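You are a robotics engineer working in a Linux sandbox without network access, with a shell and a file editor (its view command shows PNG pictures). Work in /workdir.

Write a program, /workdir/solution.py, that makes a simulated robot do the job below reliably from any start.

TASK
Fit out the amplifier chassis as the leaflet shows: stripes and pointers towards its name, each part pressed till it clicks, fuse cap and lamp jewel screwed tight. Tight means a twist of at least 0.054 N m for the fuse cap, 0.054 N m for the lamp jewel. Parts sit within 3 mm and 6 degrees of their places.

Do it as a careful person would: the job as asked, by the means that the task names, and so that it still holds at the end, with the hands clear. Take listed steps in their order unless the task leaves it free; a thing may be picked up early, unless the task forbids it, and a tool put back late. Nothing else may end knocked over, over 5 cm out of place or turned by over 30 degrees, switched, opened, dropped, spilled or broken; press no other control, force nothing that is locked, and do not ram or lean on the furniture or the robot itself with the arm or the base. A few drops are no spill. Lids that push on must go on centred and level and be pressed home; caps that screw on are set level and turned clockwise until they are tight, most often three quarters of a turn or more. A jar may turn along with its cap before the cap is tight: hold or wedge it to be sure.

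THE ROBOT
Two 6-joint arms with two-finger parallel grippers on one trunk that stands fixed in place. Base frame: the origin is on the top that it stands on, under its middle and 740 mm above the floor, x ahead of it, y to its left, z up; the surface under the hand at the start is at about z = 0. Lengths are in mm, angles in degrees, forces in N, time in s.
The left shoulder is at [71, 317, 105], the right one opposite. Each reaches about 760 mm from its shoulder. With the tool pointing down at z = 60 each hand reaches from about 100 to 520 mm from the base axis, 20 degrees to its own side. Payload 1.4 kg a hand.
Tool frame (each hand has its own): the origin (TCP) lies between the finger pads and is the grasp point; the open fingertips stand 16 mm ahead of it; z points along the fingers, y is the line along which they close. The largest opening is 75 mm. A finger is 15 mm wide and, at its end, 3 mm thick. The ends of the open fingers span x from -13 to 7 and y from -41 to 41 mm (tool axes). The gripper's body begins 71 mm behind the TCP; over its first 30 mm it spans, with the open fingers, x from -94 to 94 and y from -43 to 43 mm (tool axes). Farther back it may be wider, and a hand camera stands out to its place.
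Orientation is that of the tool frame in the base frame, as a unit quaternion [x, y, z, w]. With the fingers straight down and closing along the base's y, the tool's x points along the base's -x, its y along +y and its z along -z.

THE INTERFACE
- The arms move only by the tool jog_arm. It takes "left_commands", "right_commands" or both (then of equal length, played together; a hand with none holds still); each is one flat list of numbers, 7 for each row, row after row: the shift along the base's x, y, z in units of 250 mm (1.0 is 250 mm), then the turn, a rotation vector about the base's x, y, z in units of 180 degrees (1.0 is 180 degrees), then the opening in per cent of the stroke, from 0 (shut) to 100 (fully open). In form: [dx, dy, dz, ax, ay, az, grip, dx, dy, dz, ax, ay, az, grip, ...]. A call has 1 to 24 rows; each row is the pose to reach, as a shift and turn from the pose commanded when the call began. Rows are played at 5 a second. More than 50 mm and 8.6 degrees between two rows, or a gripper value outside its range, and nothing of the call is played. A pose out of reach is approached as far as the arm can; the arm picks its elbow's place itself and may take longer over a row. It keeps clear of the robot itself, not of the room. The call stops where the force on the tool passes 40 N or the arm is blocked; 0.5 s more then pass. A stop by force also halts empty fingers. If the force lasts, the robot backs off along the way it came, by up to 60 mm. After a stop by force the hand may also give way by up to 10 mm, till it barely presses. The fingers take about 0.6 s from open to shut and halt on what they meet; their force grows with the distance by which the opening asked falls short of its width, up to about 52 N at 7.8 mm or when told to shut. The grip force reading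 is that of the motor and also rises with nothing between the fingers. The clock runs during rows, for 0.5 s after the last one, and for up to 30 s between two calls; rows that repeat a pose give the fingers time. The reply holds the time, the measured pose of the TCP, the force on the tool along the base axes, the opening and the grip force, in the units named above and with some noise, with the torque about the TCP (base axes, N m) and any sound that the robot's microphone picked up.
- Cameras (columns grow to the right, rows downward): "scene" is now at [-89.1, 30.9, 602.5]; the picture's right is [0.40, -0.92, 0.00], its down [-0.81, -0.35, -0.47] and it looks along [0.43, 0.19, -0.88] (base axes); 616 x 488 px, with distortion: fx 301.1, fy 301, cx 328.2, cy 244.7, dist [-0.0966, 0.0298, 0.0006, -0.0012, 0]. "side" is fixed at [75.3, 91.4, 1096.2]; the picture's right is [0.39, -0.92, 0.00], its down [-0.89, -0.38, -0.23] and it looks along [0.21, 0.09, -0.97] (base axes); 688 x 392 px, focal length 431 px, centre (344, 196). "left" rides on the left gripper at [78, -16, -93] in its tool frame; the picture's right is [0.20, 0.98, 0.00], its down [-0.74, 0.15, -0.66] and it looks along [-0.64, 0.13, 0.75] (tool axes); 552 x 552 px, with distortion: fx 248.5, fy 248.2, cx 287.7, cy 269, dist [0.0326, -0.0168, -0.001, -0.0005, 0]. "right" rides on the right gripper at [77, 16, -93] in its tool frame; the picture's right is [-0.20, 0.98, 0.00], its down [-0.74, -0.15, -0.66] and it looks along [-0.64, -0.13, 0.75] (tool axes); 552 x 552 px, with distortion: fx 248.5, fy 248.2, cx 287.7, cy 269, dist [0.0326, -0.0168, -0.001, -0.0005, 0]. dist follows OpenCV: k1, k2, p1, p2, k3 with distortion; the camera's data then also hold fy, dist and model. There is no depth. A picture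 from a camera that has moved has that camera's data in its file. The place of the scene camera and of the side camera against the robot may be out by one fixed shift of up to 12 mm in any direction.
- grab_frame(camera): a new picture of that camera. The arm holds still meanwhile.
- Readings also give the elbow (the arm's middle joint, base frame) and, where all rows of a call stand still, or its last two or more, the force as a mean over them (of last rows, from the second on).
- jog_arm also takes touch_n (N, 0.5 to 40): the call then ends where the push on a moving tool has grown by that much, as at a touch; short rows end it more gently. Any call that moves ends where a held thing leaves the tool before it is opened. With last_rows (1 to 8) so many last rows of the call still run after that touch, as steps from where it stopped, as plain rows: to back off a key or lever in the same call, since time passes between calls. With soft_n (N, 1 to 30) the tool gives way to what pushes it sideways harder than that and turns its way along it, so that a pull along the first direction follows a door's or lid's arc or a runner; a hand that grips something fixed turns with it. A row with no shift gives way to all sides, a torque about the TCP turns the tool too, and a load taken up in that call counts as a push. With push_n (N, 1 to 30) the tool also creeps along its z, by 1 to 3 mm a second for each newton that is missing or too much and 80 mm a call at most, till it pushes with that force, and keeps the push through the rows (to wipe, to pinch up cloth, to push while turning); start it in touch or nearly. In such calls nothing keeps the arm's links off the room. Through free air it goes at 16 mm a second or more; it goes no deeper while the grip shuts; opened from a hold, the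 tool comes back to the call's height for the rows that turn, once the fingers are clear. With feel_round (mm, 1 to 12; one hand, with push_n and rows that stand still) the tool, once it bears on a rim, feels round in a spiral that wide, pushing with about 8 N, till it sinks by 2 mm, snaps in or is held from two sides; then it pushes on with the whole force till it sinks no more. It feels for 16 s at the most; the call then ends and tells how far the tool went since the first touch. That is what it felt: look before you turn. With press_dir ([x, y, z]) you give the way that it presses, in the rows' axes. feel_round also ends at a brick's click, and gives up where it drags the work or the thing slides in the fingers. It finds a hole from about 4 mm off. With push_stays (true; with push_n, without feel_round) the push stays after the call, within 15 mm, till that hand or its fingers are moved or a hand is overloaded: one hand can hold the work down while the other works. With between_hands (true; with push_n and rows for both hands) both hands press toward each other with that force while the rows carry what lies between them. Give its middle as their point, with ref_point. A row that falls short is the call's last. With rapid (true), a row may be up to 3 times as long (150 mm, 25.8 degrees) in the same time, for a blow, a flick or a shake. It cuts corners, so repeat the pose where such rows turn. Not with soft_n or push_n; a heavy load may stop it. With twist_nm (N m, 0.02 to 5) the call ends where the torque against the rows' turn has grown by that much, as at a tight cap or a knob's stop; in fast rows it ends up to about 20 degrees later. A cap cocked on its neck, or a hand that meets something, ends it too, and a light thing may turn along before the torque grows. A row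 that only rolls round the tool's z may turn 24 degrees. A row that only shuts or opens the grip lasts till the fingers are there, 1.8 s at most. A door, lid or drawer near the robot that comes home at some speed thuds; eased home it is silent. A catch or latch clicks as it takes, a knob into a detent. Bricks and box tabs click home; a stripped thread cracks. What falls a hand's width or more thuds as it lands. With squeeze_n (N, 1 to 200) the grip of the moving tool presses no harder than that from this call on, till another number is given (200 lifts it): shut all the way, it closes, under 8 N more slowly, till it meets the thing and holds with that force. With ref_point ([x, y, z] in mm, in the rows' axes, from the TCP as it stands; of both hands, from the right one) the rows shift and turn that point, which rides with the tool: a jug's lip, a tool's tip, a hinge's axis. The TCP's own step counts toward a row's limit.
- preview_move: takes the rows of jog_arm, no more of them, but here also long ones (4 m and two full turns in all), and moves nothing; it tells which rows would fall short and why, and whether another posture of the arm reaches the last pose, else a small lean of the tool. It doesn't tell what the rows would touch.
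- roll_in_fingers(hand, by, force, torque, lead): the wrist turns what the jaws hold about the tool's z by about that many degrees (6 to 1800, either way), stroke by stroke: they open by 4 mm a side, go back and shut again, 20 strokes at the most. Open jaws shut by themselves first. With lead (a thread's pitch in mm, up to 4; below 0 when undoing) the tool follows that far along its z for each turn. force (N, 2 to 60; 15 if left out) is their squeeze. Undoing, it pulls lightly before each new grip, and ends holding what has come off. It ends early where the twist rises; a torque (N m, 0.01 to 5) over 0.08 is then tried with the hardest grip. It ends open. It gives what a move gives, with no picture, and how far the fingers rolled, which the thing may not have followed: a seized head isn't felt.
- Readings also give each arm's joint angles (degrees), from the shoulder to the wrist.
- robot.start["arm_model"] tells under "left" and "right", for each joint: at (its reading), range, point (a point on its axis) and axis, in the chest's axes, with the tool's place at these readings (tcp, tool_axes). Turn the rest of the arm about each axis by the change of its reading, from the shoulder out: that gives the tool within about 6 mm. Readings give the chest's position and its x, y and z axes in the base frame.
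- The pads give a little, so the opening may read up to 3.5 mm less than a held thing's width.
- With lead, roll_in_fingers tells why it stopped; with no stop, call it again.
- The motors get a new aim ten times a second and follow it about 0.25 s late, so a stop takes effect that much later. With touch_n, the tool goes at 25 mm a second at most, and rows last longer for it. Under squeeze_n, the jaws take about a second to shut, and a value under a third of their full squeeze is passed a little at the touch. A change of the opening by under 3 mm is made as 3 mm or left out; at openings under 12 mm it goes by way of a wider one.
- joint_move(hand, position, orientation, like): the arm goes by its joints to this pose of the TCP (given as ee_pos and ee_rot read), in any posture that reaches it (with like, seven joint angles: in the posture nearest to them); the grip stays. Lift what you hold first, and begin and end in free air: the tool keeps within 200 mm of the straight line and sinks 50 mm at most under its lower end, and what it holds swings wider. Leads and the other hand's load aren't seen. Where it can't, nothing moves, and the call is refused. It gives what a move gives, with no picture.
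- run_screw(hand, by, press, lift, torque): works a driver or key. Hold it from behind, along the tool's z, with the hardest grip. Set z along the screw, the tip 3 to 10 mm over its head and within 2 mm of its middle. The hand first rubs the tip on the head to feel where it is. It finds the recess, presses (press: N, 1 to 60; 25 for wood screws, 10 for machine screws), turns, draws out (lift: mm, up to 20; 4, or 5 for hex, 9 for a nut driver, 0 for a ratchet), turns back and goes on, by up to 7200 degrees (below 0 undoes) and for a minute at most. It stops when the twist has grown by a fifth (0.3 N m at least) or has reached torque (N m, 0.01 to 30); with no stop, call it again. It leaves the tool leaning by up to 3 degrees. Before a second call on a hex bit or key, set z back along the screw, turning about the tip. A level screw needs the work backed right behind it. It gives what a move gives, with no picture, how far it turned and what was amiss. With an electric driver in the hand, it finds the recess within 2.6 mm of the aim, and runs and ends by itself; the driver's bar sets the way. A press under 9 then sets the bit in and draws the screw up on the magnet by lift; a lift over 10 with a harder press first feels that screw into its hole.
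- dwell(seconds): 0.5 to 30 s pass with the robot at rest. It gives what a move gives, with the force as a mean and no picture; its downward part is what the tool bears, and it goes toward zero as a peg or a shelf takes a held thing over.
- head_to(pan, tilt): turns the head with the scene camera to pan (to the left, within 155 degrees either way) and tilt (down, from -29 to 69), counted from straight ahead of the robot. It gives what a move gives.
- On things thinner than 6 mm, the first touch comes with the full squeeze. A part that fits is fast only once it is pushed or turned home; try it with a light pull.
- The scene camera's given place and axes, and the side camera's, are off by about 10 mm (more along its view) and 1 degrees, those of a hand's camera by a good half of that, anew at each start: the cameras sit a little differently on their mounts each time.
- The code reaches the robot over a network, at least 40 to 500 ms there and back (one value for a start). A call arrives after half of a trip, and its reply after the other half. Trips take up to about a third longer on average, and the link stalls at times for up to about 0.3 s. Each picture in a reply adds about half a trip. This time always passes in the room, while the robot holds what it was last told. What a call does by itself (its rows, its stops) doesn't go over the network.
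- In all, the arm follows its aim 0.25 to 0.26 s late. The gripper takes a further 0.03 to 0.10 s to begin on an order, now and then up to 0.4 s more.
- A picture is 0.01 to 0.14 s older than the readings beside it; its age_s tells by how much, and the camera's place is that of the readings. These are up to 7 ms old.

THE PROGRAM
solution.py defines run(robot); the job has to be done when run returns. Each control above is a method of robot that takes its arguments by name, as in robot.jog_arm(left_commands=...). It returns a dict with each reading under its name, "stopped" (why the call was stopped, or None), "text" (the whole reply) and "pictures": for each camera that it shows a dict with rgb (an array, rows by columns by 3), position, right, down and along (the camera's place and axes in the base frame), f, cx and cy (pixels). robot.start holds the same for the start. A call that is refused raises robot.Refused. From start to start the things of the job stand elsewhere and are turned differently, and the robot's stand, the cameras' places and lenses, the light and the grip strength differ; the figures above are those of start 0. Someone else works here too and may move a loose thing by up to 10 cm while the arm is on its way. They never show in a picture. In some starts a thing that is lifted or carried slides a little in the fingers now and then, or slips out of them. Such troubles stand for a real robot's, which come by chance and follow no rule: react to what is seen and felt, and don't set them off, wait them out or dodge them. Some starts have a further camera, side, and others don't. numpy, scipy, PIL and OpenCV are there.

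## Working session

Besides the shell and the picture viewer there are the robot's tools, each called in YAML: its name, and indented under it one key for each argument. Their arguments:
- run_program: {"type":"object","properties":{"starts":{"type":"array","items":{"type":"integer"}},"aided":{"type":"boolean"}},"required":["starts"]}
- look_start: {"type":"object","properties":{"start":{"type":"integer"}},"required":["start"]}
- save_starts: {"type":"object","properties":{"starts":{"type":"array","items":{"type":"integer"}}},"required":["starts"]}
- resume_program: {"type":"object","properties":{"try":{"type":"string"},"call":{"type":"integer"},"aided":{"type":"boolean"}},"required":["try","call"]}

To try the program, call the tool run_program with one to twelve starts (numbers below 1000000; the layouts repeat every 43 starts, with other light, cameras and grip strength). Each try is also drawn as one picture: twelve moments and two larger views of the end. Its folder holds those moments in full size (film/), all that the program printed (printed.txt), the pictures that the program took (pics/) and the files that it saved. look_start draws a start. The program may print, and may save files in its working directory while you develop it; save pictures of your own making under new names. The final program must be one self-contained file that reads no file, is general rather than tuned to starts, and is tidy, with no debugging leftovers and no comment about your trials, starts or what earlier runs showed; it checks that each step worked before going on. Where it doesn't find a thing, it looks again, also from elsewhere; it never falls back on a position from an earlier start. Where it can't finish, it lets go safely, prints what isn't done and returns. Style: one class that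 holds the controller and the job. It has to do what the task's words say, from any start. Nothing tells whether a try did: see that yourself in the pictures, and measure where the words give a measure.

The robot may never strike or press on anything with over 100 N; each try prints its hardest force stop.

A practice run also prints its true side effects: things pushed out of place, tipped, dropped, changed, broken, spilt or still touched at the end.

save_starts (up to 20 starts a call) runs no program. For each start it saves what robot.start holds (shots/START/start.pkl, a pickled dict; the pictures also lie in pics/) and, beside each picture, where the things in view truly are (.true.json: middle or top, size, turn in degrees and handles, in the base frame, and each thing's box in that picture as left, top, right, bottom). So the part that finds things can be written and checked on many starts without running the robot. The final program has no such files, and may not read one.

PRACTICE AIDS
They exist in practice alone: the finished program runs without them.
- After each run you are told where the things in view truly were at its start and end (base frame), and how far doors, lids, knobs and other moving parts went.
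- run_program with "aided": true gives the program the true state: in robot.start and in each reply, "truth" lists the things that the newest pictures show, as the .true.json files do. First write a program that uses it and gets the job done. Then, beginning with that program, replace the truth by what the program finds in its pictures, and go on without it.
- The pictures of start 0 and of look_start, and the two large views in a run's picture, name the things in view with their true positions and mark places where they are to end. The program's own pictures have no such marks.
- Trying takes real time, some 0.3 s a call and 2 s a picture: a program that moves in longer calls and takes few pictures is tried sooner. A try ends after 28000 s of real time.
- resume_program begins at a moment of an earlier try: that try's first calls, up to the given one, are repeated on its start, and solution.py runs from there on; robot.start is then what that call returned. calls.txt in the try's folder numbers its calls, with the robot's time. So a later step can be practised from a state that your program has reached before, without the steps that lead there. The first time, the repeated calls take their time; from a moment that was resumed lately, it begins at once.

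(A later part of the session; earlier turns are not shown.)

```bash
cd /workdir; cat src/d_class.py src/e_plan.py
```

```text
class AmplifierFitter:
    """The controller of both arms and the job that they do."""

    def __init__(self, robot):
        self.robot = robot
        self.reply = robot.start
        self.base, self.limits, self.mount = {}, {}, {}
        for hand in HANDS:
            model = robot.start["arm_model"][hand]
            self.base[hand] = np.add(robot.start["chest position"], [*model["point"][0][:2], model["point"][1][2]])
            self.limits[hand] = np.delete(model["range"], 2, 0).T
        self.read = {hand: self.read_pose(hand) for hand in HANDS}
        self.aim = dict(self.read)
        self.trim = {hand: np.zeros(6) for hand in HANDS}
        self.opening = dict.fromkeys(HANDS, OPEN)
        self.held = dict.fromkeys(HANDS)
        self.mark_pictures = [mark_picture(name, width, height) for name, _, width, height in MARKS]
        self.kinds = {name: make_kind(name, facts) for name, facts in KINDS.items()}
        self.rng = np.random.default_rng(0)
        self.clicked, self.doubt = False, 0.0
        self.forget()

    def forget(self):
        """Clears all that the cameras have told."""
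        self.calibration = {hand: CALIBRATION_MEAN.copy() for hand in HANDS}
        self.greys = {hand: [] for hand in HANDS}
        self.finger_fix, self.fixes, self.landmark, self.places = {}, [], {}, []
        self.parts, self.seats, self.holders, self.unseen = [], [], [], []
        self.surveyed = False

    def place(self, name):
        """Pose of the chassis or of the tray on a hand's side."""
        return self.places[self.landmark[name]]

    @property
    def chassis(self):
        return self.place("chassis")

    # ------------------------------------------------------------ kinematics

    def links(self, hand, joints):
        """Frames of shoulder, elbow, wrist pitch, wrist yaw and tool for joint angles (... x 6)."""
        side = HANDS[hand]
        q = np.moveaxis(joints, -1, 0)
        shoulder = shift(*self.base[hand]) @ turn("z", side * q[0]) @ shift(20, 0, 0) @ turn("y", q[1])
        elbow = shoulder @ shift(0, 0, 264) @ turn("y", q[2])
        pitch = elbow @ shift(-60, 0, 245) @ turn("y", q[3])
        yaw = pitch @ shift(0, 0, 74) @ turn("x", side * (q[4] - 90))
        return shoulder, elbow, pitch, yaw, yaw @ turn("z", side * q[5]) @ shift(*TCP_OFFSET)

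    def solve(self, hand, tool):
        """Joint angles at which an ideal arm has this tool pose; NaN where it is too far away."""
        side = HANDS[hand]
        wrist = tool[..., :3, 3] - tool[..., :3, :3] @ TCP_OFFSET - self.base[hand]
        swing = heading(wrist)
        local = turn("z", -swing) @ tool
        pitch = np.arctan2(local[..., 0, 2], local[..., 2, 2]) % (2 * np.pi)
        out = np.hypot(wrist[..., 0], wrist[..., 1]) - 20 - 74 * np.sin(pitch)
        up = wrist[..., 2] - 74 * np.cos(pitch)
        forearm = np.hypot(60, 245)
        cosine = (out ** 2 + up ** 2 - 264 ** 2 - forearm ** 2) / (2 * 264 * forearm)
        bend = np.arccos(np.where(np.abs(cosine) < 1, cosine, np.nan))
        shoulder = np.arctan2(out, up) - np.arctan2(forearm * np.sin(bend), 264 + forearm * cosine)
        elbow = bend + np.arctan2(60, 245)
        yaw = np.pi / 2 - side * np.arcsin(np.clip(local[..., 1, 2], -1, 1))
        roll = side * np.arctan2(local[..., 1, 0], local[..., 1, 1])
        return np.degrees(np.stack([side * np.radians(swing), shoulder, elbow, pitch - shoulder - elbow, yaw, roll], -1))

    def levers(self, hand, joints, point):
        """The torque (N m) in each joint for each newton that acts downward on a point of the tool."""
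        shoulder, elbow, pitch, yaw, tool = self.links(hand, joints)
        point = (tool[..., :3, :3] * np.asarray(point)[..., None, :]).sum(-1) + tool[..., :3, 3]
        torques = [(np.cross(point - frame[..., :3, 3], [0, 0, -1e-3]) * frame[..., :3, axis]).sum(-1)
                   for frame, axis in ((shoulder, 1), (elbow, 1), (pitch, 1), (yaw, 0), (yaw, 2))]
        return np.stack([0 * torques[0], *torques], -1) * [1, 1, 1, 1, HANDS[hand], HANDS[hand]]

    def strain(self, hand, joints, pushing):
        """Which share of the allowed lead a push takes that aims at other joint angles than the arm has."""
        gap = inverse(self.links(hand, joints)[-1]) @ self.links(hand, pushing)[-1]
        angle = np.degrees(np.arccos(np.clip((np.trace(gap, axis1=-2, axis2=-1) - 2) / 2, -1, 1)))
        return np.maximum(np.linalg.norm(gap[..., :3, 3], axis=-1) / MOST_LEAD[0], angle / MOST_LEAD[1])

    def joint_errors(self, hand, joints, calibration):
        """By how much the joints truly stand beyond what they read."""
        return calibration[:6] + self.levers(hand, joints, (-44, 0, -86)) * [0, *calibration[12:16], 0]

    def true_tool(self, hand, joints, calibration=None):
        calibration = self.calibration[hand] if calibration is None else calibration
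        tool = self.links(hand, joints + self.joint_errors(hand, joints, calibration))[-1]
        return self.base_step(hand, calibration) @ tool

    def base_step(self, hand, calibration):
        lean = turn("x", calibration[19]) @ turn("y", calibration[20])
        pivot = self.base[hand] + [300, 0, 0]
        return shift(*pivot + calibration[16:19]) @ lean @ shift(*-pivot)

    def joints_for(self, hand, tool):
        """Joint readings at which the tool truly has this pose."""
        ideal = self.solve(hand, inverse(self.base_step(hand, self.calibration[hand])) @ tool)
        joints = ideal - self.calibration[hand][:6]
        for _ in range(2):
            joints = ideal - self.joint_errors(hand, joints, self.calibration[hand])
        return joints

    def joint_room(self, hand, joints):
        """Degrees to the nearest end of a joint; a nearly straight elbow counts as one."""
        low, high = self.limits[hand]
        room = np.minimum(np.minimum(joints - low, high - joints).min(-1), (joints[..., 2] - 30) / 2)
        return np.nan_to_num(room, nan=-99.0)

    def joints(self, hand):
        return self.solve(hand, self.read[hand])

    def tool(self, hand):
        return self.true_tool(hand, self.joints(hand))

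    def camera_mount(self, hand, calibration=None):
        calibration = self.calibration[hand] if calibration is None else calibration
        return inverse(to_pose(calibration[6:12])) @ self.mount[hand]

    # ------------------------------------------------------------ moving

    def read_pose(self, hand):
        pose = self.links(hand, np.delete(self.reply[hand + "_joint angles"], 2))[-1]
        pose[:3, 3] = self.reply[hand + "_ee_pos"]
        return pose

    def take_reply(self, reply):
        self.reply = reply
        self.read = {hand: self.read_pose(hand) for hand in HANDS}
        for sound in re.findall("snap|click|pop", "".join(re.findall("heard:.*", reply["text"]))):
            self.clicked = sound != "pop"
        return reply

    def play(self, hand, joints, **options):
        """Plays rows of joint readings."""
        poses = self.links(hand, np.array(joints) + self.trim[hand])[-1]
        if not np.isfinite(poses).all():
            raise Setback(f"the {hand} arm does not reach that far")
        for first in range(0, len(poses), 24):
            rows, aim = poses[first:first + 24], self.aim[hand]
            turns = Rotation.from_matrix(rows[:, :3, :3] @ aim[:3, :3].T).as_rotvec() / np.pi
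            grip = np.full((len(rows), 1), 100 * self.opening[hand] / OPEN)
            commands = np.hstack([(rows[:, :3, 3] - aim[:3, 3]) / 250, turns, grip]).ravel().tolist()
            try:
                reply = self.take_reply(self.robot.jog_arm(**{hand + "_commands": commands}, **options))
            except self.robot.Refused as refusal:
                raise Setback(f"a move of the {hand} arm was refused: {refusal}") from None
            self.aim[hand] = rows[-1]
            short = re.search(r"out of reach.*?row (\d+)(.*short by ([\d.]+) mm)?", reply["text"])
            if reply["stopped"]:
                self.aim[hand] = self.read[hand]
                raise Setback(f"the {hand} arm was stopped: {reply['stopped']}")
            if short:
                before, wanted = [aim, *rows][int(short[1]) - 1:int(short[1]) + 1]
                step = to_step(inverse(before) @ wanted)
                reached = 1 - float(short[3] or 0) / (np.linalg.norm(step[:3]) + 1e-6)
                self.aim[hand] = before @ to_pose(step * max(reached, 0))
                raise Setback(f"the {hand} arm fell short: {short[0]}")

    def aimed_joints(self, hand):
        """The joint angles that the arm is told to hold."""
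        return self.solve(hand, self.aim[hand]) - self.trim[hand]

    def spaced(self, hand, path, stride):
        """Rows along a path of joint angles that are at most a stride (mm) and 7 degrees apart and ease in and out."""
        fine = np.concatenate([np.linspace(a, b, 40, endpoint=False) for a, b in zip(path, path[1:])] + [path[-1:]])
        poses = self.links(hand, fine)[-1]
        steps = to_step(inverse(poses[:-1]) @ poses[1:])
        cost = np.maximum(np.linalg.norm(steps[:, :3], axis=1) / stride, np.linalg.norm(steps[:, 3:], axis=1) / 7)
        cost = np.concatenate([[0], np.cumsum(cost + 1e-9)])
        ease = np.minimum(1, np.minimum(np.arange(1, 200), 3) / 3)
        count = int(np.ceil(cost[-1])) + 2
        pace = np.minimum(ease[:count], ease[:count][::-1]) if count < 200 else np.ones(count)
        marks = np.cumsum(pace) / pace.sum() * cost[-1]
        return np.stack([np.interp(marks, cost, column) for column in fine.T], 1)

    def straight(self, hand, start, goal):
        """Joint readings along the straight line between two true tool poses."""
        step = to_step(inverse(start) @ goal)
        return self.joints_for(hand, start @ to_pose(np.linspace(0, 1, 7)[:, None] * step))

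    def follow(self, hand, path, stride=30):
        rows = self.spaced(hand, np.vstack([self.aimed_joints(hand), path]), stride)
        self.play(hand, [*rows, rows[-1]])

    def glide(self, hand, goal, stride=15):
        """Moves the tool straight to a true pose."""
        start = self.true_tool(hand, self.aimed_joints(hand))
        path = self.straight(hand, start, goal)[1:]
        if not np.isfinite(path).all():
            raise Setback(f"the {hand} arm does not reach that far")
        self.follow(hand, path, stride)

    def settle(self, hand, tolerance=0.9):
        """Shakes off the joints' friction and makes up for a load, so that the free tool stands where it should."""
        joints, trim, gaps = self.aimed_joints(hand), self.trim[hand], []
        for _ in range(3):
            self.play(hand, joints + SHAKE)
            gaps.append((self.read[hand] - self.links(hand, joints)[-1])[:3, 3] * [1, 1, 0.5])
            if np.linalg.norm(gaps[-1]) < tolerance:
                return
            self.trim[hand] = self.trim[hand] + (joints - self.joints(hand)) * (1 if np.linalg.norm(gaps[-1]) > 3 else 0.6)
        stuck = np.linalg.norm(np.mean(gaps[1:], 0))
        if stuck > 1.3:
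            self.trim[hand] = trim
            self.follow(hand, [joints])
        if stuck > 2.8:
            raise Setback(f"the {hand} hand is caught on something")

    def set_opening(self, hand, opening, **options):
        self.opening[hand] = float(np.clip(opening, 0, OPEN))
        self.play(hand, [self.aimed_joints(hand)] * 3, **options)
        return self.reply[hand + "_opening"]

    # ------------------------------------------------------------ keeping clear

    def furniture(self):
        """Clouds of points on all that stands on the table apart from the parts."""
        clouds = [carry(self.chassis, box_points(*box, top, top, 1.3)) for *box, top in FURNITURE]
        leaflet = box_points(185, 345, -330, 220, 0, 0, 1.3)
        leaflet[:, 2] = np.minimum((leaflet[:, 0] - 175) * 2.2, 280) - CHASSIS_TOP
        clouds.append(carry(self.chassis, leaflet))
        for spot in self.seats + self.holders:
            if spot.fixture:
                clouds.append(carry(self.fixture_pose(spot), spot.fixture.kind.cloud))
        for tray in map(self.place, HANDS):
            x, y = TRAY_HALF
            floor = box_points(-x, x, -y, y, TRAY_FLOOR, TRAY_FLOOR, 1.3)
            floor[(np.abs(floor[:, :2]) > (x - 7, y - 7)).any(1), 2] = TRAY_RIM
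            clouds.append(carry(tray, floor))
        clouds.append(turned_points([(55, 700), (0, 700)], 1.3))
        return clouds

    def obstacles(self, hand, without=()):
        """Height layers of everything that this hand must keep clear of."""
        clouds = self.furniture()
        for other, base in self.base.items():
            radius, height = (62, 150) if other == hand else (100, 450)
            clouds.append(turned_points([(radius, height), (0, height)], 1.3) + [*base[:2], 0])
            clouds.append(box_points(-45, 45, -110, 110, 8, 8, 1.3) + [*base[:2], 0])
        for part in self.parts:
            if part.pose is not None and all(part is not other for other in (*without, *self.held.values())):
                clouds.append(carry(part.pose, part.kind.cloud))
        clouds += self.unseen
        return height_layers(clouds)

    def hand_points(self, hand):
        """Points on the hand and on what it holds, in the tool frame."""
        part = self.held[hand]
        if part is None:
            return gripper_points(self.opening[hand])
        return np.vstack([gripper_points(self.reply[hand + "_opening"]), carry(part.in_hand, part.kind.hull)])

    def route(self, hand, goal, layers):
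        """Joint angles along a way to a goal that keeps well clear, or None."""
        start, points = self.aimed_joints(hand), self.hand_points(hand)
        ends = clearance(layers, self.true_tool(hand, np.array([start, goal])), points)
        low, high = self.limits[hand]
        best = (np.inf, None, -99)
        for count, wildness in ((1, 0.0), (60, 0.5), (120, 1.0), (240, 1.6), (300, 1.0), (300, 2.2)):
            lift = np.array([0, -14, -4, -4, 0, 0]) * self.rng.uniform(0, 2, (count, 2, 1))
            noise = self.rng.normal(size=(count, 2, 6)) * [4, 4, 9, 9, 4, 8]
            shares = np.sort(self.rng.uniform(-0.3, 1.3, (count, 2, 1)).clip(0, 1), 1)
            vias = np.clip(start + shares * (goal - start) + wildness * (lift + noise), low + 3, high - 3)
            vias[..., 2] = np.maximum(vias[..., 2], 36)
            paths = np.concatenate([np.tile(start, (count, 1, 1)), vias, np.tile(goal, (count, 1, 1))], 1)
            steps = np.diff(paths, axis=1)
            share = (np.arange(12)[:, None] + 0.5) / 12
            room = clearance(layers, self.true_tool(hand, paths[:, :3, None] + steps[:, :, None] * share), points)
            lengths = np.linalg.norm(steps * [6, 6, 5, 4, 3, 1.5], axis=-1)
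            risk = np.where(room < 0, 200 - 10 * room, (1 - room / MARGINS[-1]) ** 2 * 30)
            costs = ((lengths + 5) * (1 + risk.mean(-1))).sum(1)
            k = costs.argmin()
            if costs[k] < best[0]:
                best = (costs[k], paths[k, 1:], room[k].min())
            if best[2] >= (MARGINS[-1] if count == 1 else min(20, *ends)):
                break
        return best[1] if best[2] >= min(4, *ends) else None

    def travel(self, hand, goal, layers=None):
        """Takes the arm through free air to these joint angles, the other arm out of its way."""
        other = self.other(hand)
        if not np.isfinite(goal).all():
            raise Setback(f"the {hand} arm does not reach that far")
        if not np.array_equal(goal, PARKED) and not self.is_parked(other):
            self.travel(other, PARKED)
        if self.held[hand] is None:
            self.trim[hand] = np.zeros(6)
        path = self.route(hand, goal, self.obstacles(hand) if layers is None else layers)
        if path is None:
            raise Setback(f"no free way for the {hand} arm")
        self.follow(hand, path, 35)

    def is_parked(self, hand):
        return np.abs(self.joints(hand) - PARKED).max() < 5

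    def other(self, hand):
        return next(other for other in HANDS if other != hand)

    def rise(self, hand, height):
        """Lifts the hand straight up, as far as the arm reaches."""
        start = self.true_tool(hand, self.aimed_joints(hand))
        goals = shift(0, 0, np.linspace(0, height, 13)) @ start
        within = np.cumprod(self.joint_room(hand, self.joints_for(hand, goals[1:])) > 0.5).sum()
        if within:
            self.glide(hand, goals[within])

    def back_out(self, hand):
        """Draws the hand straight out of a tight place: up, or if it is empty also back along its fingers."""
        start = self.true_tool(hand, self.aimed_joints(hand))
        ways = unit([0, 0, 1] - np.outer([0] if self.held[hand] else [0, 1, 9], start[:3, 2]))
        goals = shift(*np.multiply.outer(ways.T, np.arange(0, 90, 6))) @ start
        room = clearance(self.obstacles(hand), goals, self.hand_points(hand)).clip(None, 10)
        within = np.cumprod(self.joint_room(hand, self.joints_for(hand, goals)) > 0.5, 1)
        room = np.where(within, room, room[:, :1] - 1)
        way = room.sum(1).argmax()
        if room[way].argmax():
            self.glide(hand, goals[way, room[way].argmax()], 8)

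    def look_at(self, hand, point, distance, earlier=(), without=(), side=None):
        """Takes a view of a point from about this distance: from a given side, or from elsewhere than the earlier views."""
        count = 5000
        uniform = lambda low, high: self.rng.uniform(low, high, count)
        swing = heading(np.asarray(point) - self.base[hand])
        tools = (turn("z", swing + uniform(-25, 25)) @ turn("y", 180 - uniform(-10, 50)) @ turn("x", uniform(-25, 25))
                 @ turn("z", uniform(-110, 110)))
        ranges = distance * uniform(0.85, 1.0) ** self.rng.choice([1, -1, -4], count)
        aside = uniform(-1, 1)
        sights = (turn("y", -uniform(8, 30)) @ turn("x", 15 * aside))[:, :3, 2] * ranges[:, None]
        mount = self.camera_mount(hand)[:3, 3]
        tools[:, :3, 3] = point - np.einsum("nij,nj->ni", tools[:, :3, :3], mount + sights)
        joints = self.joints_for(hand, tools)
        usable = self.joint_room(hand, joints) > 3
        tools, joints, ranges, aside = tools[usable], joints[usable], ranges[usable], aside[usable]
        layers = self.obstacles(hand)
        room = clearance(layers, tools, self.hand_points(hand))
        rays = unit(carry(tools, [mount])[:, 0] - point)
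        line = point + rays[:, None] * np.linspace(25, distance * 0.8, 20)[:, None]
        blocking = self.obstacles(hand, without)[2] if without else layers[2]
        apart = lambda way: np.degrees(np.arccos((rays @ unit(way)).clip(-1, 1)))
        cost = (((apart([0, 0, 1]) - 28 if side is None else apart(side)) / 12) ** 2 + (np.log(ranges / distance) / 0.2) ** 2
                + 0.5 * aside ** 2 + (MARGINS[-1] - room) / 5 + (line[..., 2] < blocking[map_cells(line)]).sum(1)
                + np.linalg.norm((joints - self.joints(hand)) * [1, 1, 1, 1, 1, 0.5], axis=1) / 60)
        for view in earlier:
            cost += (12 if side is None else 3) * np.exp(-(apart(view.pose[:3, 3] - point) / 28) ** 2)
        cost[room < 14] = np.inf
        if not np.isfinite(cost).any():
            raise Setback(f"the {hand} camera finds no place to look from")
        self.travel(hand, joints[cost.argmin()], layers)
        self.take_reply(self.robot.dwell(seconds=0.5))
        return self.steady_view(hand)
```

```bash
cd /workdir; cat src/g_find.py
```

```text
    # ------------------------------------------------------------ measuring a part

    def hidden(self, view, points, part):
        """Which of these points lie outside a view, or behind the hand, the chassis or another part."""
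        eye = view.pose[:3, 3]
        pixels = project(view, points)
        hidden = ((pixels < 3) | (pixels > np.array(view.grey.shape[::-1]) - 4)).any(1)
        hidden |= self.behind_chassis(view, points)
        distances = np.linalg.norm(points - eye, axis=1, keepdims=True)
        steps = np.arange(70, 165, 2.5)
        rays = eye + ((points - eye) / distances)[:, None] * steps[:, None]
        hidden |= (inside_gripper(view.opening, carry(inverse(view.tool), rays)) & (steps < distances - 3)).any(1)
        rays = np.linspace(points, eye, 50)[1:]
        for other in self.parts:
            if other is not part and other.pose is not None:
                local = carry(inverse(other.pose), rays)
                if np.hypot(local[::2, ::8, 0], local[::2, ::8, 1]).min(initial=99) < 35:
                    hidden |= inside_body(other.kind.profile, local, 1.0).any(0)
        return hidden

    def part_outline(self, view, part, pose, shape, striped=False):
        """Points and tangents of the edges that a part at this pose shows in a view, in the part's frame."""
        eye = carry(inverse(pose), view.pose[None, :3, 3])[0]
        points, tangents = body_outline(shape, eye)
        if striped:
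            points, tangents = (np.vstack(pair) for pair in zip((points, tangents), stripe_outline(part.kind)))
        shown = ~behind_body(shape, points, eye) & ~self.hidden(view, carry(pose, points), part)
        if shape is part.kind:
            shown &= points[:, 2] >= part.sunk - 1
        return points[shown], tangents[shown]

    def shape_of(self, part):
        """The shape that a part shows where it stands: with the holder or socket, if it sticks in one."""
        if part.spot and part.kind.holder:
            fixture = part.spot.fixture
            return with_fixture(part.kind, fixture, self.fixture_pose(part.spot)[2, 3] + fixture.kind.height - part.foot)
        return part.kind

    def fit_part(self, part, pose, views, spread, frame=None, shape=None, striped=False, reaches=(10, 4, 2)):
        """Lays a part's outline on the edges of the views, moving it within a spread about a frame.

        Returns its pose and the share of its outline that lies on an edge."""
        frame = pose if frame is None else frame
        within = inverse(frame) @ pose

        def outlines(step):
            moved = frame @ to_pose(step)
            for view in views:
                points, tangents = self.part_outline(view, part, moved @ within, shape or part.kind, striped)
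                yield view, moved, carry(within, points), tangents @ within[:3, :3].T, np.zeros(len(points))

        step, _, support = fit_outline(outlines, np.array(spread, float), reaches)
        return frame @ to_pose(step) @ within, support

    # ------------------------------------------------------------ finding a part

    def ground(self, points):
        """Height of the table, of a tray's floor or of the chassis' top under these points."""
        heights = np.zeros(points.shape[:-1])
        for name, half, top in (("left", TRAY_HALF, TRAY_FLOOR), ("right", TRAY_HALF, TRAY_FLOOR),
                                ("chassis", FURNITURE[0][1:4:2], CHASSIS_TOP)):
            heights[(np.abs(carry(inverse(self.place(name)), points)[..., :2]) < half).all(-1)] = top
        return heights

    def prepare(self, views, part):
        """Prepares views for a part: their tints, and the pixels that nothing else accounts for."""
        shapes = [carry(other.pose, other.kind.hull) for other in self.parts if other is not part and other.pose is not None]
        shapes += [carry(self.chassis, box_points(*box, 0, top, 30)) for *box, top in FURNITURE[1:3]]
        shapes += [turned_points([(62, 0), (62, 150)], 30) + [*base[:2], 0] for base in self.base.values()]
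        box, lid = (carry(self.chassis, box_points(*FURNITURE[0][:4], low, 0, 30)) for low in (-CHASSIS_TOP, 0))
        for view in views:
            if not hasattr(view, "tints"):
                view.tints = tints(view.rgb / view.grey_level)
            view.open = np.ones_like(view.free)
            for shape, value in ((box, 0), (lid, 1), *((shape, 0) for shape in shapes)):
                ahead = shape[(shape - view.pose[:3, 3]) @ view.pose[:3, 2] > 10]
                if len(ahead):
                    cv2.fillConvexPoly(view.open, cv2.convexHull(np.round(project(view, ahead)).astype(np.int32)), value)
            view.open *= view.free

    def paint_scores(self, kind, poses, views):
        """How well the views show a kind's colours on it, and not beside it, at each of these poses (up to 1)."""
        feet, axes = poses[:, None, :3, 3].astype(np.float32), poses[:, None, :3, 2].astype(np.float32)
        front, aside, height, tint, share = kind.dabs.T
        total, seen = 0.0, 0.0
        for view in views:
            across = unit(np.cross(axes, view.pose[:3, 3].astype(np.float32) - feet))
            points = feet + front[:, None] * np.cross(across, axes) + aside[:, None] * across + height[:, None] * axes
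            column, row = np.moveaxis(np.rint(project(view, points)).astype(np.int32), -1, 0)
            row, column = row.clip(0, len(view.open) - 1), column.clip(0, view.open.shape[1] - 1)
            total += view.tints[tint.astype(int), row, column] * view.open[row, column]
            seen += view.open[row, column]
        return (total + 0.12) / (seen + 0.3) @ share

    def candidates(self, part, views, centre, reach):
        """The few poses round a place, upright or lying, at which the views show a part's colours best."""
        kind = part.kind
        spots = level_grid([*centre[:2], 0], reach, reach, 4).reshape(-1, 3)
        poses = [shift(*spots[:, :2].T, self.ground(spots))]
        spots = level_grid([*centre[:2], 0], reach, reach, 4 + kind.radius / 3).reshape(-1, 3)
        lying = turn("z", np.arange(0, 360, 15)) @ turn("y", 90) @ shift(0, 0, -kind.height / 2)
        poses.append((shift(*spots[:, :2].T, self.ground(spots) + kind.radius)[:, None] @ lying).reshape(-1, 4, 4))
        for group, spread in zip(poses, ((4, 4, 1, 1, 1, 0), (5, 5, 5, 10, 10, 0))):
            scores = np.concatenate([self.paint_scores(kind, chunk, views) for chunk in np.array_split(group, 8)])
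            middles = carry(group, [(0, 0, kind.height / 2)])[:, 0]
            for _ in range(3):
                best = scores.argmax()
                if scores[best] < 0.25:
                    break
                frame, down = group[best] @ shift(0, 0, kind.height / 2), shift(0, 0, -kind.height / 2)
                step = search(lambda steps: self.paint_scores(kind, frame @ to_pose(steps) @ down, views)
                              - 0.004 * ((steps / np.add(spread, 1e-9)) ** 2).sum(1), np.array(spread), 4, 600)
                yield frame @ to_pose(step) @ down
                alike = group[:, :3, 2] @ group[best, :3, 2] > 0
                scores[alike & (np.linalg.norm(middles - middles[best], axis=1) < kind.height / 2 + 5)] = -1

    def judge(self, part, pose, views):
        """A part's pose fitted to the views, how well they show its colours there, and how much of its outline."""
        if is_upright(pose):
            pose, _ = self.fit_part(part, pose, views, (2.5, 2.5, 0.2, 0.1, 0.1, 0), level(part.kind, pose), self.shape_of(part))
        else:
            pose, _ = self.fit_part(part, pose, views, (2, 2, 2, 0, 2, 3), level(part.kind, pose))
        return pose, *self.evidence(part, pose, views)

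    def judge_lying(self, part, pose, views):
        """Like judge, for a rough pose of a part that lies flat or leans on something."""
        kind, found = part.kind, []
        flat = level(kind, pose)
        flat[2, 3] = self.ground(flat[None, :3, 3])[0]
        for start, leaning in ((flat @ kind.lying, 0.04), (pose, 1))[:len(views)]:
            for size, reaches in ((1, (20, 10)), (0.5, (8, 4, 2))):
                spread = size * np.array((7, 7, 5 * leaning, 0, 8 * leaning, 11))
                start, _ = self.fit_part(part, start, views, spread, level(kind, start), reaches=reaches)
            paint, support = self.evidence(part, start, views)
            found.append((support + 0.3 * paint - 0.03 * leaning, start, paint, support))
        return max(found, key=lambda fit: fit[0])[1:]

    def evidence(self, part, pose, views):
        """How well the views show a part's colours at a pose, and how much of its outline."""
        counts = [len(self.part_outline(view, part, pose, part.kind)[0]) for view in views]
        supports = [self.fit_part(part, pose, [view], (1.5, 1.5, 1.5, 0.3, 0.3, 0.3), level(part.kind, pose), reaches=(5, 2))[1]
                    for view in views]
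        return self.paint_scores(part.kind, pose[None], views)[0], np.dot(counts, supports) / (sum(counts) + 10)

    def stripe_scores(self, part, view, yaws):
        """For each turn of a part: how well a view shows its stripe there, and how much of it the view could show."""
        kind = part.kind
        line = spread_along([(-radius, 0, height) for radius, height in kind.stripe], 2.5)[1:-1]
        lines = carry(turn("z", yaws), np.vstack([line + [0, k * (kind.stripe_width / 2 + 2), 0] for k in (0, -1, 1)]))
        middles = lines[:, :len(line)].reshape(-1, 3)
        eye = carry(inverse(part.pose), view.pose[None, :3, 3])[0]
        facing = ((unit(middles * [1, 1, 0]) * unit(eye - middles)).sum(1) > 0.1) | (middles[:, 2] > kind.height)
        shown = (facing & ~self.hidden(view, carry(part.pose, middles), part)).reshape(len(yaws), -1)
        values = sample(np.float32(view.tints[TINTS.index(kind.stripe_tint)]), project(view, carry(part.pose, lines)))
        on, left, right = np.split(values, 3, 1)
        return ((on - np.maximum(left, right)).clip(0) * shown).mean(1), shown.mean(1)

    def find_stripe(self, part, views):
        """Turns a part's pose to where the views show its stripe, or else to where they could not have shown it.

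        The turn counts as known once a view has faced the stripe from near by."""
        kind, yaws = part.kind, np.arange(-180, 180, 3)
        totals, shown = np.swapaxes([self.stripe_scores(part, view, yaws) for view in views], 0, 1)
        scores = np.convolve(np.tile(totals.sum(0) / (shown.sum(0) + 0.2), 3), [0.25, 0.5, 0.25], "same")[len(yaws):-len(yaws)]
        best = scores.argmax()
        if scores[best] < 0.22:
            part.turn_known &= shown[:, yaws == 0].max() < 0.7 or not self.faces(part, part.pose, views)
            if not part.turn_known:
                seen = np.convolve(np.tile(shown.sum(0), 3), np.ones(15) / 15, "same")[len(yaws):-len(yaws)]
                part.pose = part.pose @ turn("z", yaws[(seen + np.abs(yaws) / 900).argmin()])
            return
        pose = part.pose @ turn("z", yaws[best])
        facing = self.faces(part, pose, [view for view, total in zip(views, totals) if total[best] > 0.15])
        if facing:
            fits = [self.fit_part(part, pose, [view], (0.3, 0.3, 0, 0, 0, 4), None, self.shape_of(part), True, (3, 2))[0] for view in facing]
            yaw = np.median([heading((inverse(pose) @ fit)[:3, 0]) for fit in fits]) + yaws[best]
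            part.pose = part.pose @ turn("z", yaw / 3 if part.turn_known and abs(yaw) < 6.5 else yaw)
            part.turn_known = True
        elif not part.turn_known or abs(yaws[best]) > 30:
            part.pose, part.turn_known = pose, False

    def faces(self, part, pose, views):
        """Those of the views that would look from near by at the stripe of a part with this pose."""
        eyes = [carry(inverse(pose), view.pose[None, :3, 3])[0] for view in views]
        on_top = part.kind.stripe[-1][0] == 0
        return [view for view, eye in zip(views, eyes) if np.linalg.norm(eye) < 280 and (on_top or abs(heading(-eye)) < 45)]

    def inspect(self, part):
        """Looks at a standing part from the side where its stripe is thought to be, till its turn is known."""
        views = []
        while len(views) < 4 and not part.turn_known:
            stripe = carry(part.pose, [(0, 0, part.kind.stripe[0][1] + 10)])[0]
            views.append(self.look(stripe, 165, views, [part], unit(-part.pose[:3, 0] + [0, 0, 1.2])))
            if not self.measure(part, views):
                self.lose(part)
                raise Setback(f"a {part.kind.name} is not where it was")

    def resting(self, part):
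        """The pose that a part has by what it stands on or in; a lying part's is taken as it is."""
        if not is_upright(part.pose):
            return part.pose
        return shift(*(self.where(part.spot) if part.spot else part.pose)[:2, 3], part.foot) @ turn("z", heading(part.pose[:3, 0]))

    def measure(self, part, views, least=0.3):
        """Measures a resting part anew. False if the views don't show it where it was."""
        self.prepare(views, part)
        start = self.resting(part)
        pose, paint, support = self.judge(part, start, views)
        if support + 0.3 * np.clip(paint, 0, 0.5) < least:
            return False
        part.pose = start @ to_pose(to_step(inverse(start) @ pose) * (0.5 if part.spot else 1))
        if part.kind.stripe and is_upright(pose):
            self.find_stripe(part, views)
        return True

    def best_match(self, part, views, expected, reach, rejected=()):
        """The pose round an expected one at which the views show a part best, or None."""
        self.prepare(views, part)
        rivals = [middle(other) for other in self.loose_parts() + self.alike(part) if other is not part and other.pose is not None]
        centre, best = level(part.kind, expected)[:3, 3], (-np.inf, None)
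        for part.pose in (expected, *self.candidates(part, views, centre, reach)):
            self.note_support(part)
            if all(np.linalg.norm(middle(part) - point) > part.kind.radius + 3 for point in (*rivals, *rejected)):
                part.pose, paint, support = (self.judge if is_upright(part.pose) else self.judge_lying)(part, self.resting(part), views)
                sureness = min(paint + 1.6 * support, 5 * paint, 4.5 * support)
                rank = sureness - np.linalg.norm(middle(part) - centre) / 500
                if sureness > 0.85 and rank > best[0]:
                    best = (rank, part.pose)
        part.pose = None
        return best[1]

    def alike(self, part):
        return [other for other in self.parts if other.kind is part.kind]

    def look(self, point, distance, earlier=(), without=(), side=None):
        """A view of a point, by the nearer hand if it can."""
        nearer = min(HANDS, key=lambda hand: np.linalg.norm(self.base[hand] - point))
        for hand in (nearer, self.other(nearer)):
            try:
                self.set_opening(hand, OPEN)
                return self.look_at(hand, point, distance, earlier, without, side)
            except Setback as setback:
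                last = setback
        raise last

    def lose(self, part):
        part.last, part.pose, part.turn_known = part.pose, None, False

    def locate(self, part, views=()):
        """Looks for a missing part, first round the place where it was last, then further and further away."""
        views, rejected, last = list(views), [], level(part.kind, part.last)[:3, 3]
        rounds = [(0, 0)] * 2 + [radius * turn("z", angle)[:2, 0] for radius in (110, 220) for angle in range(90, 450, 60)]
        for offset in rounds:
            spot = last + [*offset, 0]
            spot[2] = self.ground(spot[None])[0] + 20
            self.unseen = [turned_points([(200, part.kind.height + 15), (0, part.kind.height + 15)], 1.3) + last * [1, 1, 0]]
            try:
                match = self.best_match(part, views, part.last, 280, rejected) if views else None
                if match is not None:
                    if self.confirm(part, match):
                        part.trusted = np.linalg.norm(middle(part) - last) < 8
                        return
                    rejected.append(level(part.kind, match)[:3, 3])
                for _ in range(1 if views else 2):
                    views = [*views[-4:], self.look(spot, 210, views[-2:])]
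            except Setback:
                continue
            finally:
                self.unseen = []
        raise Setback(f"a {part.kind.name} is not to be found")

    def confirm(self, part, pose):
        """Takes two close views of where a part seems to be, and measures it if it is there."""
        part.pose, views = pose, []
        try:
            for _ in range(2):
                views.append(self.look(middle(part), 165, views, [part]))
        finally:
            part.pose = None
        part.pose = self.best_match(part, views, pose, 30)
        if part.pose is not None:
            self.note_support(part)
            if is_upright(part.pose) and not self.measure(part, views):
                part.pose = None
        return part.pose is not None

    def note_support(self, part):
        """Notes from a part's pose whether it stands in a holder or a socket, and how high."""
        part.sunk, part.foot, part.spot = 0, self.ground(part.pose[None, :3, 3])[0], None
        part.inspected = part.trusted = False
        for spot in self.seats + self.holders:
            gap = self.where(spot)[:3, 3] - part.pose[:3, 3]
            if suits(spot, part) and is_upright(part.pose) and np.linalg.norm(gap[:2]) < 5:
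                rest = part.kind.rest if spot.final else 0
                part.sunk, part.foot, part.spot = spot.sunk - rest, self.where(spot)[2, 3] + rest, spot
```

```bash
cd /workdir; cat src/i_hand.py
```

```text
    # ------------------------------------------------------------ handling a part

    def holds(self, hand):
        return self.reply[hand + "_opening"] > max(self.held[hand].kind.width - 7, 2.5)

    def pick(self, move):
        """Takes a part and lifts it clear of its holder."""
        hand, part, kind = move.hand, move.part, move.part.kind
        tool, planned = part.pose @ move.grasp, part.pose
        self.set_opening(hand, kind.opening)
        self.travel(hand, self.joints_for(hand, tool @ shift(0, 0, -move.retreat)))
        for attempt in range(5):
            self.settle(hand)
            view = self.steady_view(hand)
            if not self.measure(part, [view]) and not part.trusted:
                self.lose(part)
                self.glide(hand, tool @ shift(0, 0, -move.retreat))
                raise Setback(f"a {kind.name} is not where it was")
            turned = heading((inverse(planned) @ part.pose)[:3, 0])
            if attempt == 0 and (abs(turned) > 20 or np.linalg.norm((part.pose - planned)[:3, 3]) > 6):
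                raise Setback(f"a {kind.name} stands otherwise than it seemed")
            tool = part.pose @ turn("z", -turned) @ move.grasp
            if attempt and (np.abs((inverse(view.tool) @ tool)[:3, 3]) < np.multiply((1.2, 1.5, 1.2), attempt)).all():
                break
            self.glide(hand, tool @ inverse(view.wobble))
        self.set_opening(hand, 0, squeeze_n=kind.squeeze)
        self.held[hand] = part
        if not self.holds(hand) or self.reply[hand + "_opening"] > 2 * kind.radius + 2:
            self.let_go(hand, move.retreat)
            self.lose(part)
            raise Setback(f"the {hand} hand did not get hold of a {kind.name}")
        part.in_hand = inverse(view.tool) @ part.pose
        part.in_hand = shift(0, -part.in_hand[1, 3], 0) @ part.in_hand
        if not move.spot.final or kind.stripe is None:
            move.yaw += turned
        rise, part.sunk, part.spot, part.slid, part.lay = part.sunk + RISE, 0, None, False, not is_upright(part.pose)
        self.glide(hand, shift(0, 0, rise) @ tool @ inverse(view.wobble), 6)
        self.rise(hand, RISE)
        self.back_out(hand)

    def let_go(self, hand, retreat):
        """Opens the fingers and draws them back."""
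        part, self.held[hand] = self.held[hand], None
        self.set_opening(hand, part.kind.opening)
        self.glide(hand, self.true_tool(hand, self.aimed_joints(hand)) @ shift(0, 0, -retreat))

    def measure_held(self, hand, view, striped):
        """Measures how a part sits in the fingers: as before, unless it has clearly slid along its axis or tipped."""
        part = self.held[hand]
        kind, gripped, local = part.kind, view.tool @ part.in_hand, inverse(part.in_hand)
        frame = gripped @ shift(0, 0, local[2, 3]) @ turn("z", heading(local[:3, 1]) - 90)
        within = inverse(frame) @ gripped
        ends = lambda pose: project(view, carry(pose, [(0, 0, kind.stem * bool(kind.holder)), (0, 0, kind.height)]))
        self.prepare([view], part)

        def fit(start, spread, reaches, penalty):
            part.pose, support = self.fit_part(part, start @ within, [view], spread, start, reaches=reaches)
            stripe = self.stripe_scores(part, view, np.arange(-12, 13, 3))[0].max() if kind.stripe and part.turn_known else 0
            return support + 0.1 * self.paint_scores(kind, part.pose[None], [view])[0] + 0.4 * stripe - penalty, part.pose

        spread = np.array((3, 1e-3, 4, 1e-3, 10, 1e-3))
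        painted = frame @ to_pose(search(lambda steps: self.paint_scores(kind, frame @ to_pose(steps) @ within, [view])
                                         - 0.01 * ((steps / spread) ** 2).sum(1), spread, 4, 600))
        fits = [fit(start, (3, 0, 4, 0, 6, 0), (12, 5, 2), kind.blur + (0.02 if part.lay else 0.06)) for start in (frame, painted)]
        fits += [fit(frame @ shift(0, 0, z), (0.3, 0.3, 3, 0.2, 0.3, 0), (6, 2), kind.blur) for z in range(-18, 13, 6)]
        firm = fit(frame, (0.3, 0.3, 0.3, 0.2, 0.3, 0), (3, 2), 0)[0]
        score, part.pose = max(fits, key=lambda found: found[0])
        self.dbg = firm, score, np.linalg.norm(ends(part.pose) - ends(gripped), axis=1).max()
        if score > firm and np.linalg.norm(ends(part.pose) - ends(gripped), axis=1).max() > 4:
            part.slid, part.turn_known = True, False
        else:
            part.pose = gripped
        part.in_hand = inverse(view.tool) @ part.pose
        if striped:
            self.find_stripe(part, [view])
            if not part.turn_known:
                raise Setback(f"the stripe of a {kind.name} does not show")
            part.in_hand = inverse(view.tool) @ part.pose

    def sight_goal(self, hand, spot, yaw):
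        """Looks at the held part and its spot; returns the tool's pose at which it is at home there."""
        part = self.held[hand]
        self.settle(hand)
        view = self.steady_view(hand)
        if not self.holds(hand):
            raise Setback(f"a {part.kind.name} has slipped out of the fingers")
        self.measure_held(hand, view, spot.final and part.kind.stripe is not None)
        goal = self.where(spot) @ turn("z", yaw)
        if spot.fixture and (spot.landmark != "chassis" or view.marks < 4):
            expected = self.fixture_pose(spot)
            seen, support = self.fit_part(spot.fixture, expected, [view], (1.5, 1.5, 1.5, 0, 0, 0), reaches=(7, 2.5))
            self.dbg_holder = support
            if support > 0.45:
                goal = seen @ inverse(expected) @ goal
        return goal @ inverse(part.in_hand) @ inverse(view.wobble)

    def lower(self, hand, tool, top, bottom):
        """Lowers the held part with a slight wobble; returns how far above its goal it stays."""
        count = 4 * int(min(top - bottom, 40) / 4)
        heights = [*np.linspace(top, bottom, count + 2), bottom, bottom]
        wobble = np.outer([1, 1, -1, -1] * (count // 4) + [0.5, -0.5, 0, 0], DITHER)
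        self.play(hand, self.joints_for(hand, shift(0, 0, heights) @ tool) + wobble)
        return self.foot_gap(hand, self.held[hand], tool)[2]

    def foot_gap(self, hand, part, tool):
        """How far a part's foot is from where it would be with the tool at a pose."""
        return ((self.tool(hand) - tool) @ part.in_hand)[:3, 3]

    def press(self, hand, part, tool):
        """Presses a part straight down, harder and harder, till it clicks, leans or slides in the fingers."""
        joints = self.joints_for(hand, tool)
        lead = GIVE * self.levers(hand, joints, part.in_hand[:3, 3])
        forces = np.arange(part.kind.push + 13)
        forces = forces[self.strain(hand, joints, joints + np.outer(forces, lead)) < 1.05]
        forces = np.linspace(0, forces[-1], int(forces[-1] / 6.4) + 2)
        try:
            for before, force in zip(forces, forces[1:]):
                gap = self.foot_gap(hand, part, tool)
                if self.clicked or np.linalg.norm(gap[:2]) > 4 + 0.3 * before or gap[2] < -7:
                    break
                self.play(hand, joints + np.outer([*np.linspace(before, force, 7)[1:], force], lead))
        finally:
            eased = shift(0, 0, min(self.foot_gap(hand, part, tool)[2], 0)) @ tool
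            self.follow(hand, [self.joints_for(hand, eased)], 8)
        return self.clicked

    def press_on_top(self, hand, part, tool):
        """Presses a part that stands on its seat home with the fingertips."""
        tips = carry(tool, [(0, 0, 16)])[0]
        tool = shift(*carry(part.pose, [(0, 0, part.kind.height + 1)])[0] - tips) @ tool
        part.in_hand = inverse(tool) @ part.pose
        self.set_opening(hand, 13)
        self.travel(hand, self.joints_for(hand, shift(0, 0, RISE) @ tool))
        self.settle(hand)
        self.glide(hand, tool, 6)
        self.clicked = False
        part.spot.done = self.press(hand, part, tool)
        self.rise(hand, 2 * RISE)

    def feel_height(self, hand, spot, tool):
        """Touches a holder's top with the held part's foot; returns the tool's height at which the part is at home in it."""
        steps = np.outer([1, -1], tool[:3, 1]) * min(spot.fixture.kind.radius, 11.5)
        places = shift(*steps[:, :2].T, 0) @ tool
        beside = places[clearance(self.obstacles(hand), shift(0, 0, spot.sunk + 2) @ places, self.hand_points(hand)).argmax()]
        self.glide(hand, shift(0, 0, spot.sunk + RISE) @ beside, 6)
        error = self.lower(hand, beside, spot.sunk + RISE, spot.sunk - 10) - (spot.sunk - 1)
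        self.glide(hand, shift(0, 0, spot.sunk + error + 6) @ beside, 6)
        return tool[2, 3] + error

    def put(self, hand, spot, yaw, retreat):
        """Puts the held part into a spot, presses it home if that is its seat, and lets go."""
        part = self.held[hand]
        kind, rest, snaps = part.kind, part.kind.rest * spot.final, spot.final and part.kind.push > 0
        above = lambda height: shift(0, 0, spot.sunk + height) @ tool
        tool = self.where(spot) @ turn("z", yaw) @ inverse(part.in_hand)
        waits = self.joints_for(hand, above(np.array([2, 1.5, 1]) * RISE))
        self.travel(hand, waits[self.joint_room(hand, waits).clip(None, 1.5).argmax()])
        tool, felt = self.sight_goal(hand, spot, yaw), None
        for offset in np.array(PECKS, float):
            if part.slid and clearance(self.obstacles(hand), tool, gripper_points(self.reply[hand + "_opening"])) < -1.5:
                raise Setback(f"a {kind.name} sits too badly in the fingers")
            if felt is None and spot.sunk and not spot.final and (part.lay or part.slid):
                felt = tool[2, 3] = self.feel_height(hand, spot, tool)
            self.glide(hand, above(4), 6)
            tool = self.sight_goal(hand, spot, yaw)
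            if felt is not None:
                tool[2, 3], offset = felt, 2 * offset
            tool = shift(*turn("z", heading(tool[:3, 1]) - 90)[:3, :2] @ offset) @ tool
            self.glide(hand, above(3), 6)
            self.clicked = False
            height = self.lower(hand, tool, spot.sunk + 3, rest - (5 if spot.sunk or part.lay else 2))
            if not spot.sunk or height < rest + min(4 if spot.final else 6, (spot.sunk - rest) / 2):
                if not snaps or self.press(hand, part, tool) or kind.holder is None:
                    break
            self.glide(hand, above(6), 6)
        else:
            raise Setback(f"a {kind.name} does not go into its place")
        part.pose = self.where(spot) @ turn("z", yaw)
        if not snaps:
            self.glide(hand, shift(0, 0, height - 1) @ tool)
        if spot.landmark in HANDS:
            self.set_landmark(spot.landmark, self.place(spot.landmark))
        self.note_support(part)
        self.let_go(hand, retreat)
        spot.done = self.clicked if snaps else spot.final and not kind.screwed
        if snaps and not spot.done:
            self.press_on_top(hand, part, tool)

    def set_aside(self, hand):
        """Stands or lays the held part wherever the hand can put it down as it holds it."""
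        part, layers = self.held[hand], self.obstacles(hand)
        part.pose, part.slid, part.turn_known = self.tool(hand) @ part.in_hand, True, False
        grasps = SimpleNamespace(tool=turn("z", AZIMUTHS)[None] @ inverse(part.in_hand), cost=np.zeros(1), retreat=np.full(1, 35))
        as_held = part.pose - shift(*part.pose[:2, 3], carry(part.pose, part.kind.cloud)[:, 2].min()) + np.eye(4)
        for pose in (None, part.kind.lying, as_held):
            spots = self.stands(part, layers) if pose is None else self.berths(part, layers, pose)
            costs = np.array([self.grasp_costs(hand, part.kind, grasps, self.where(spot), layers, spot.sunk + RISE)[0] for spot in spots])
            if np.isfinite(costs).any():
                best, azimuth = np.unravel_index((costs + self.rng.uniform(0, 3, costs.shape)).argmin(), costs.shape)
                self.put(hand, spots[best], AZIMUTHS[azimuth], grasps.retreat[0])
                return self.check(part, hand)
        raise Setback(f"there is no place to put a {part.kind.name} down")

    def screw(self, part):
        """Turns a cap that rests on its thread clockwise, stroke by stroke, till two strokes meet a clear twist."""
        kind, seat = part.kind, part.spot
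        style = np.flatnonzero(kind.grasps.tilt == 0)[0]
        options = []
        for hand in HANDS:
            costs = self.grasp_costs(hand, kind, kind.grasps, self.where(seat), self.obstacles(hand, [part]), RISE)[style]
            for steps, first in product(range(4, 13), range(len(costs))):
                options.append((np.roll(costs, -first)[:steps + 1].max() - 0.6 * steps, hand, AZIMUTHS[first], 10 * steps))
        cost, hand, end, stroke = min(options)
        if not np.isfinite(cost):
            raise Setback(f"no hand has room to turn the {kind.name}")
        retreat = kind.grasps.retreat[style]

        def tool(angle, height):
            return shift(0, 0, height) @ self.where(seat) @ turn("z", end + angle) @ kind.grasps.tool[style, 0]

        self.set_opening(hand, kind.opening)
        self.travel(hand, self.joints_for(hand, tool(stroke, kind.rest + retreat)))
        self.settle(hand)
        view = self.steady_view(hand)
        if not self.measure(part, [view]):
            self.lose(part)
            raise Setback(f"the {kind.name} is not on its thread")
        joints = lambda angles, height: self.joints_for(hand, tool(angles, height) @ inverse(view.wobble))
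        self.glide(hand, tool(stroke, kind.rest) @ inverse(view.wobble))
        twists, marks = [], np.linspace(stroke, 0, int(stroke / 25) + 2)
        while not seat.done and len(twists) * stroke < MOST_TURNS * 360:
            height = kind.rest * max(1 - len(twists) * stroke / 720, 0) + 1
            self.follow(hand, joints(marks[::-1] if twists else marks[:1], height))
            self.settle(hand, 1.2)
            self.set_opening(hand, 0, squeeze_n=kind.squeeze)
            moments = []
            for start, stop in zip(marks, marks[1:]):
                self.follow(hand, joints(np.linspace(start, stop, 3)[1:], height - 7))
                moments.append(self.reply[hand + "_moment"][2])
            self.follow(hand, joints(marks[-1:], height))
            self.set_opening(hand, kind.opening)
            twists.append(np.array(moments))
            twist = np.array(twists[-2:]) - np.median(twists[:2])
            seat.done = len(twists) > 2 and min(*twist.max(1), np.median(twist[-1])) > TIGHT
        self.glide(hand, tool(0, retreat))
        if not seat.done:
            raise Setback(f"the {kind.name} does not come tight")
```

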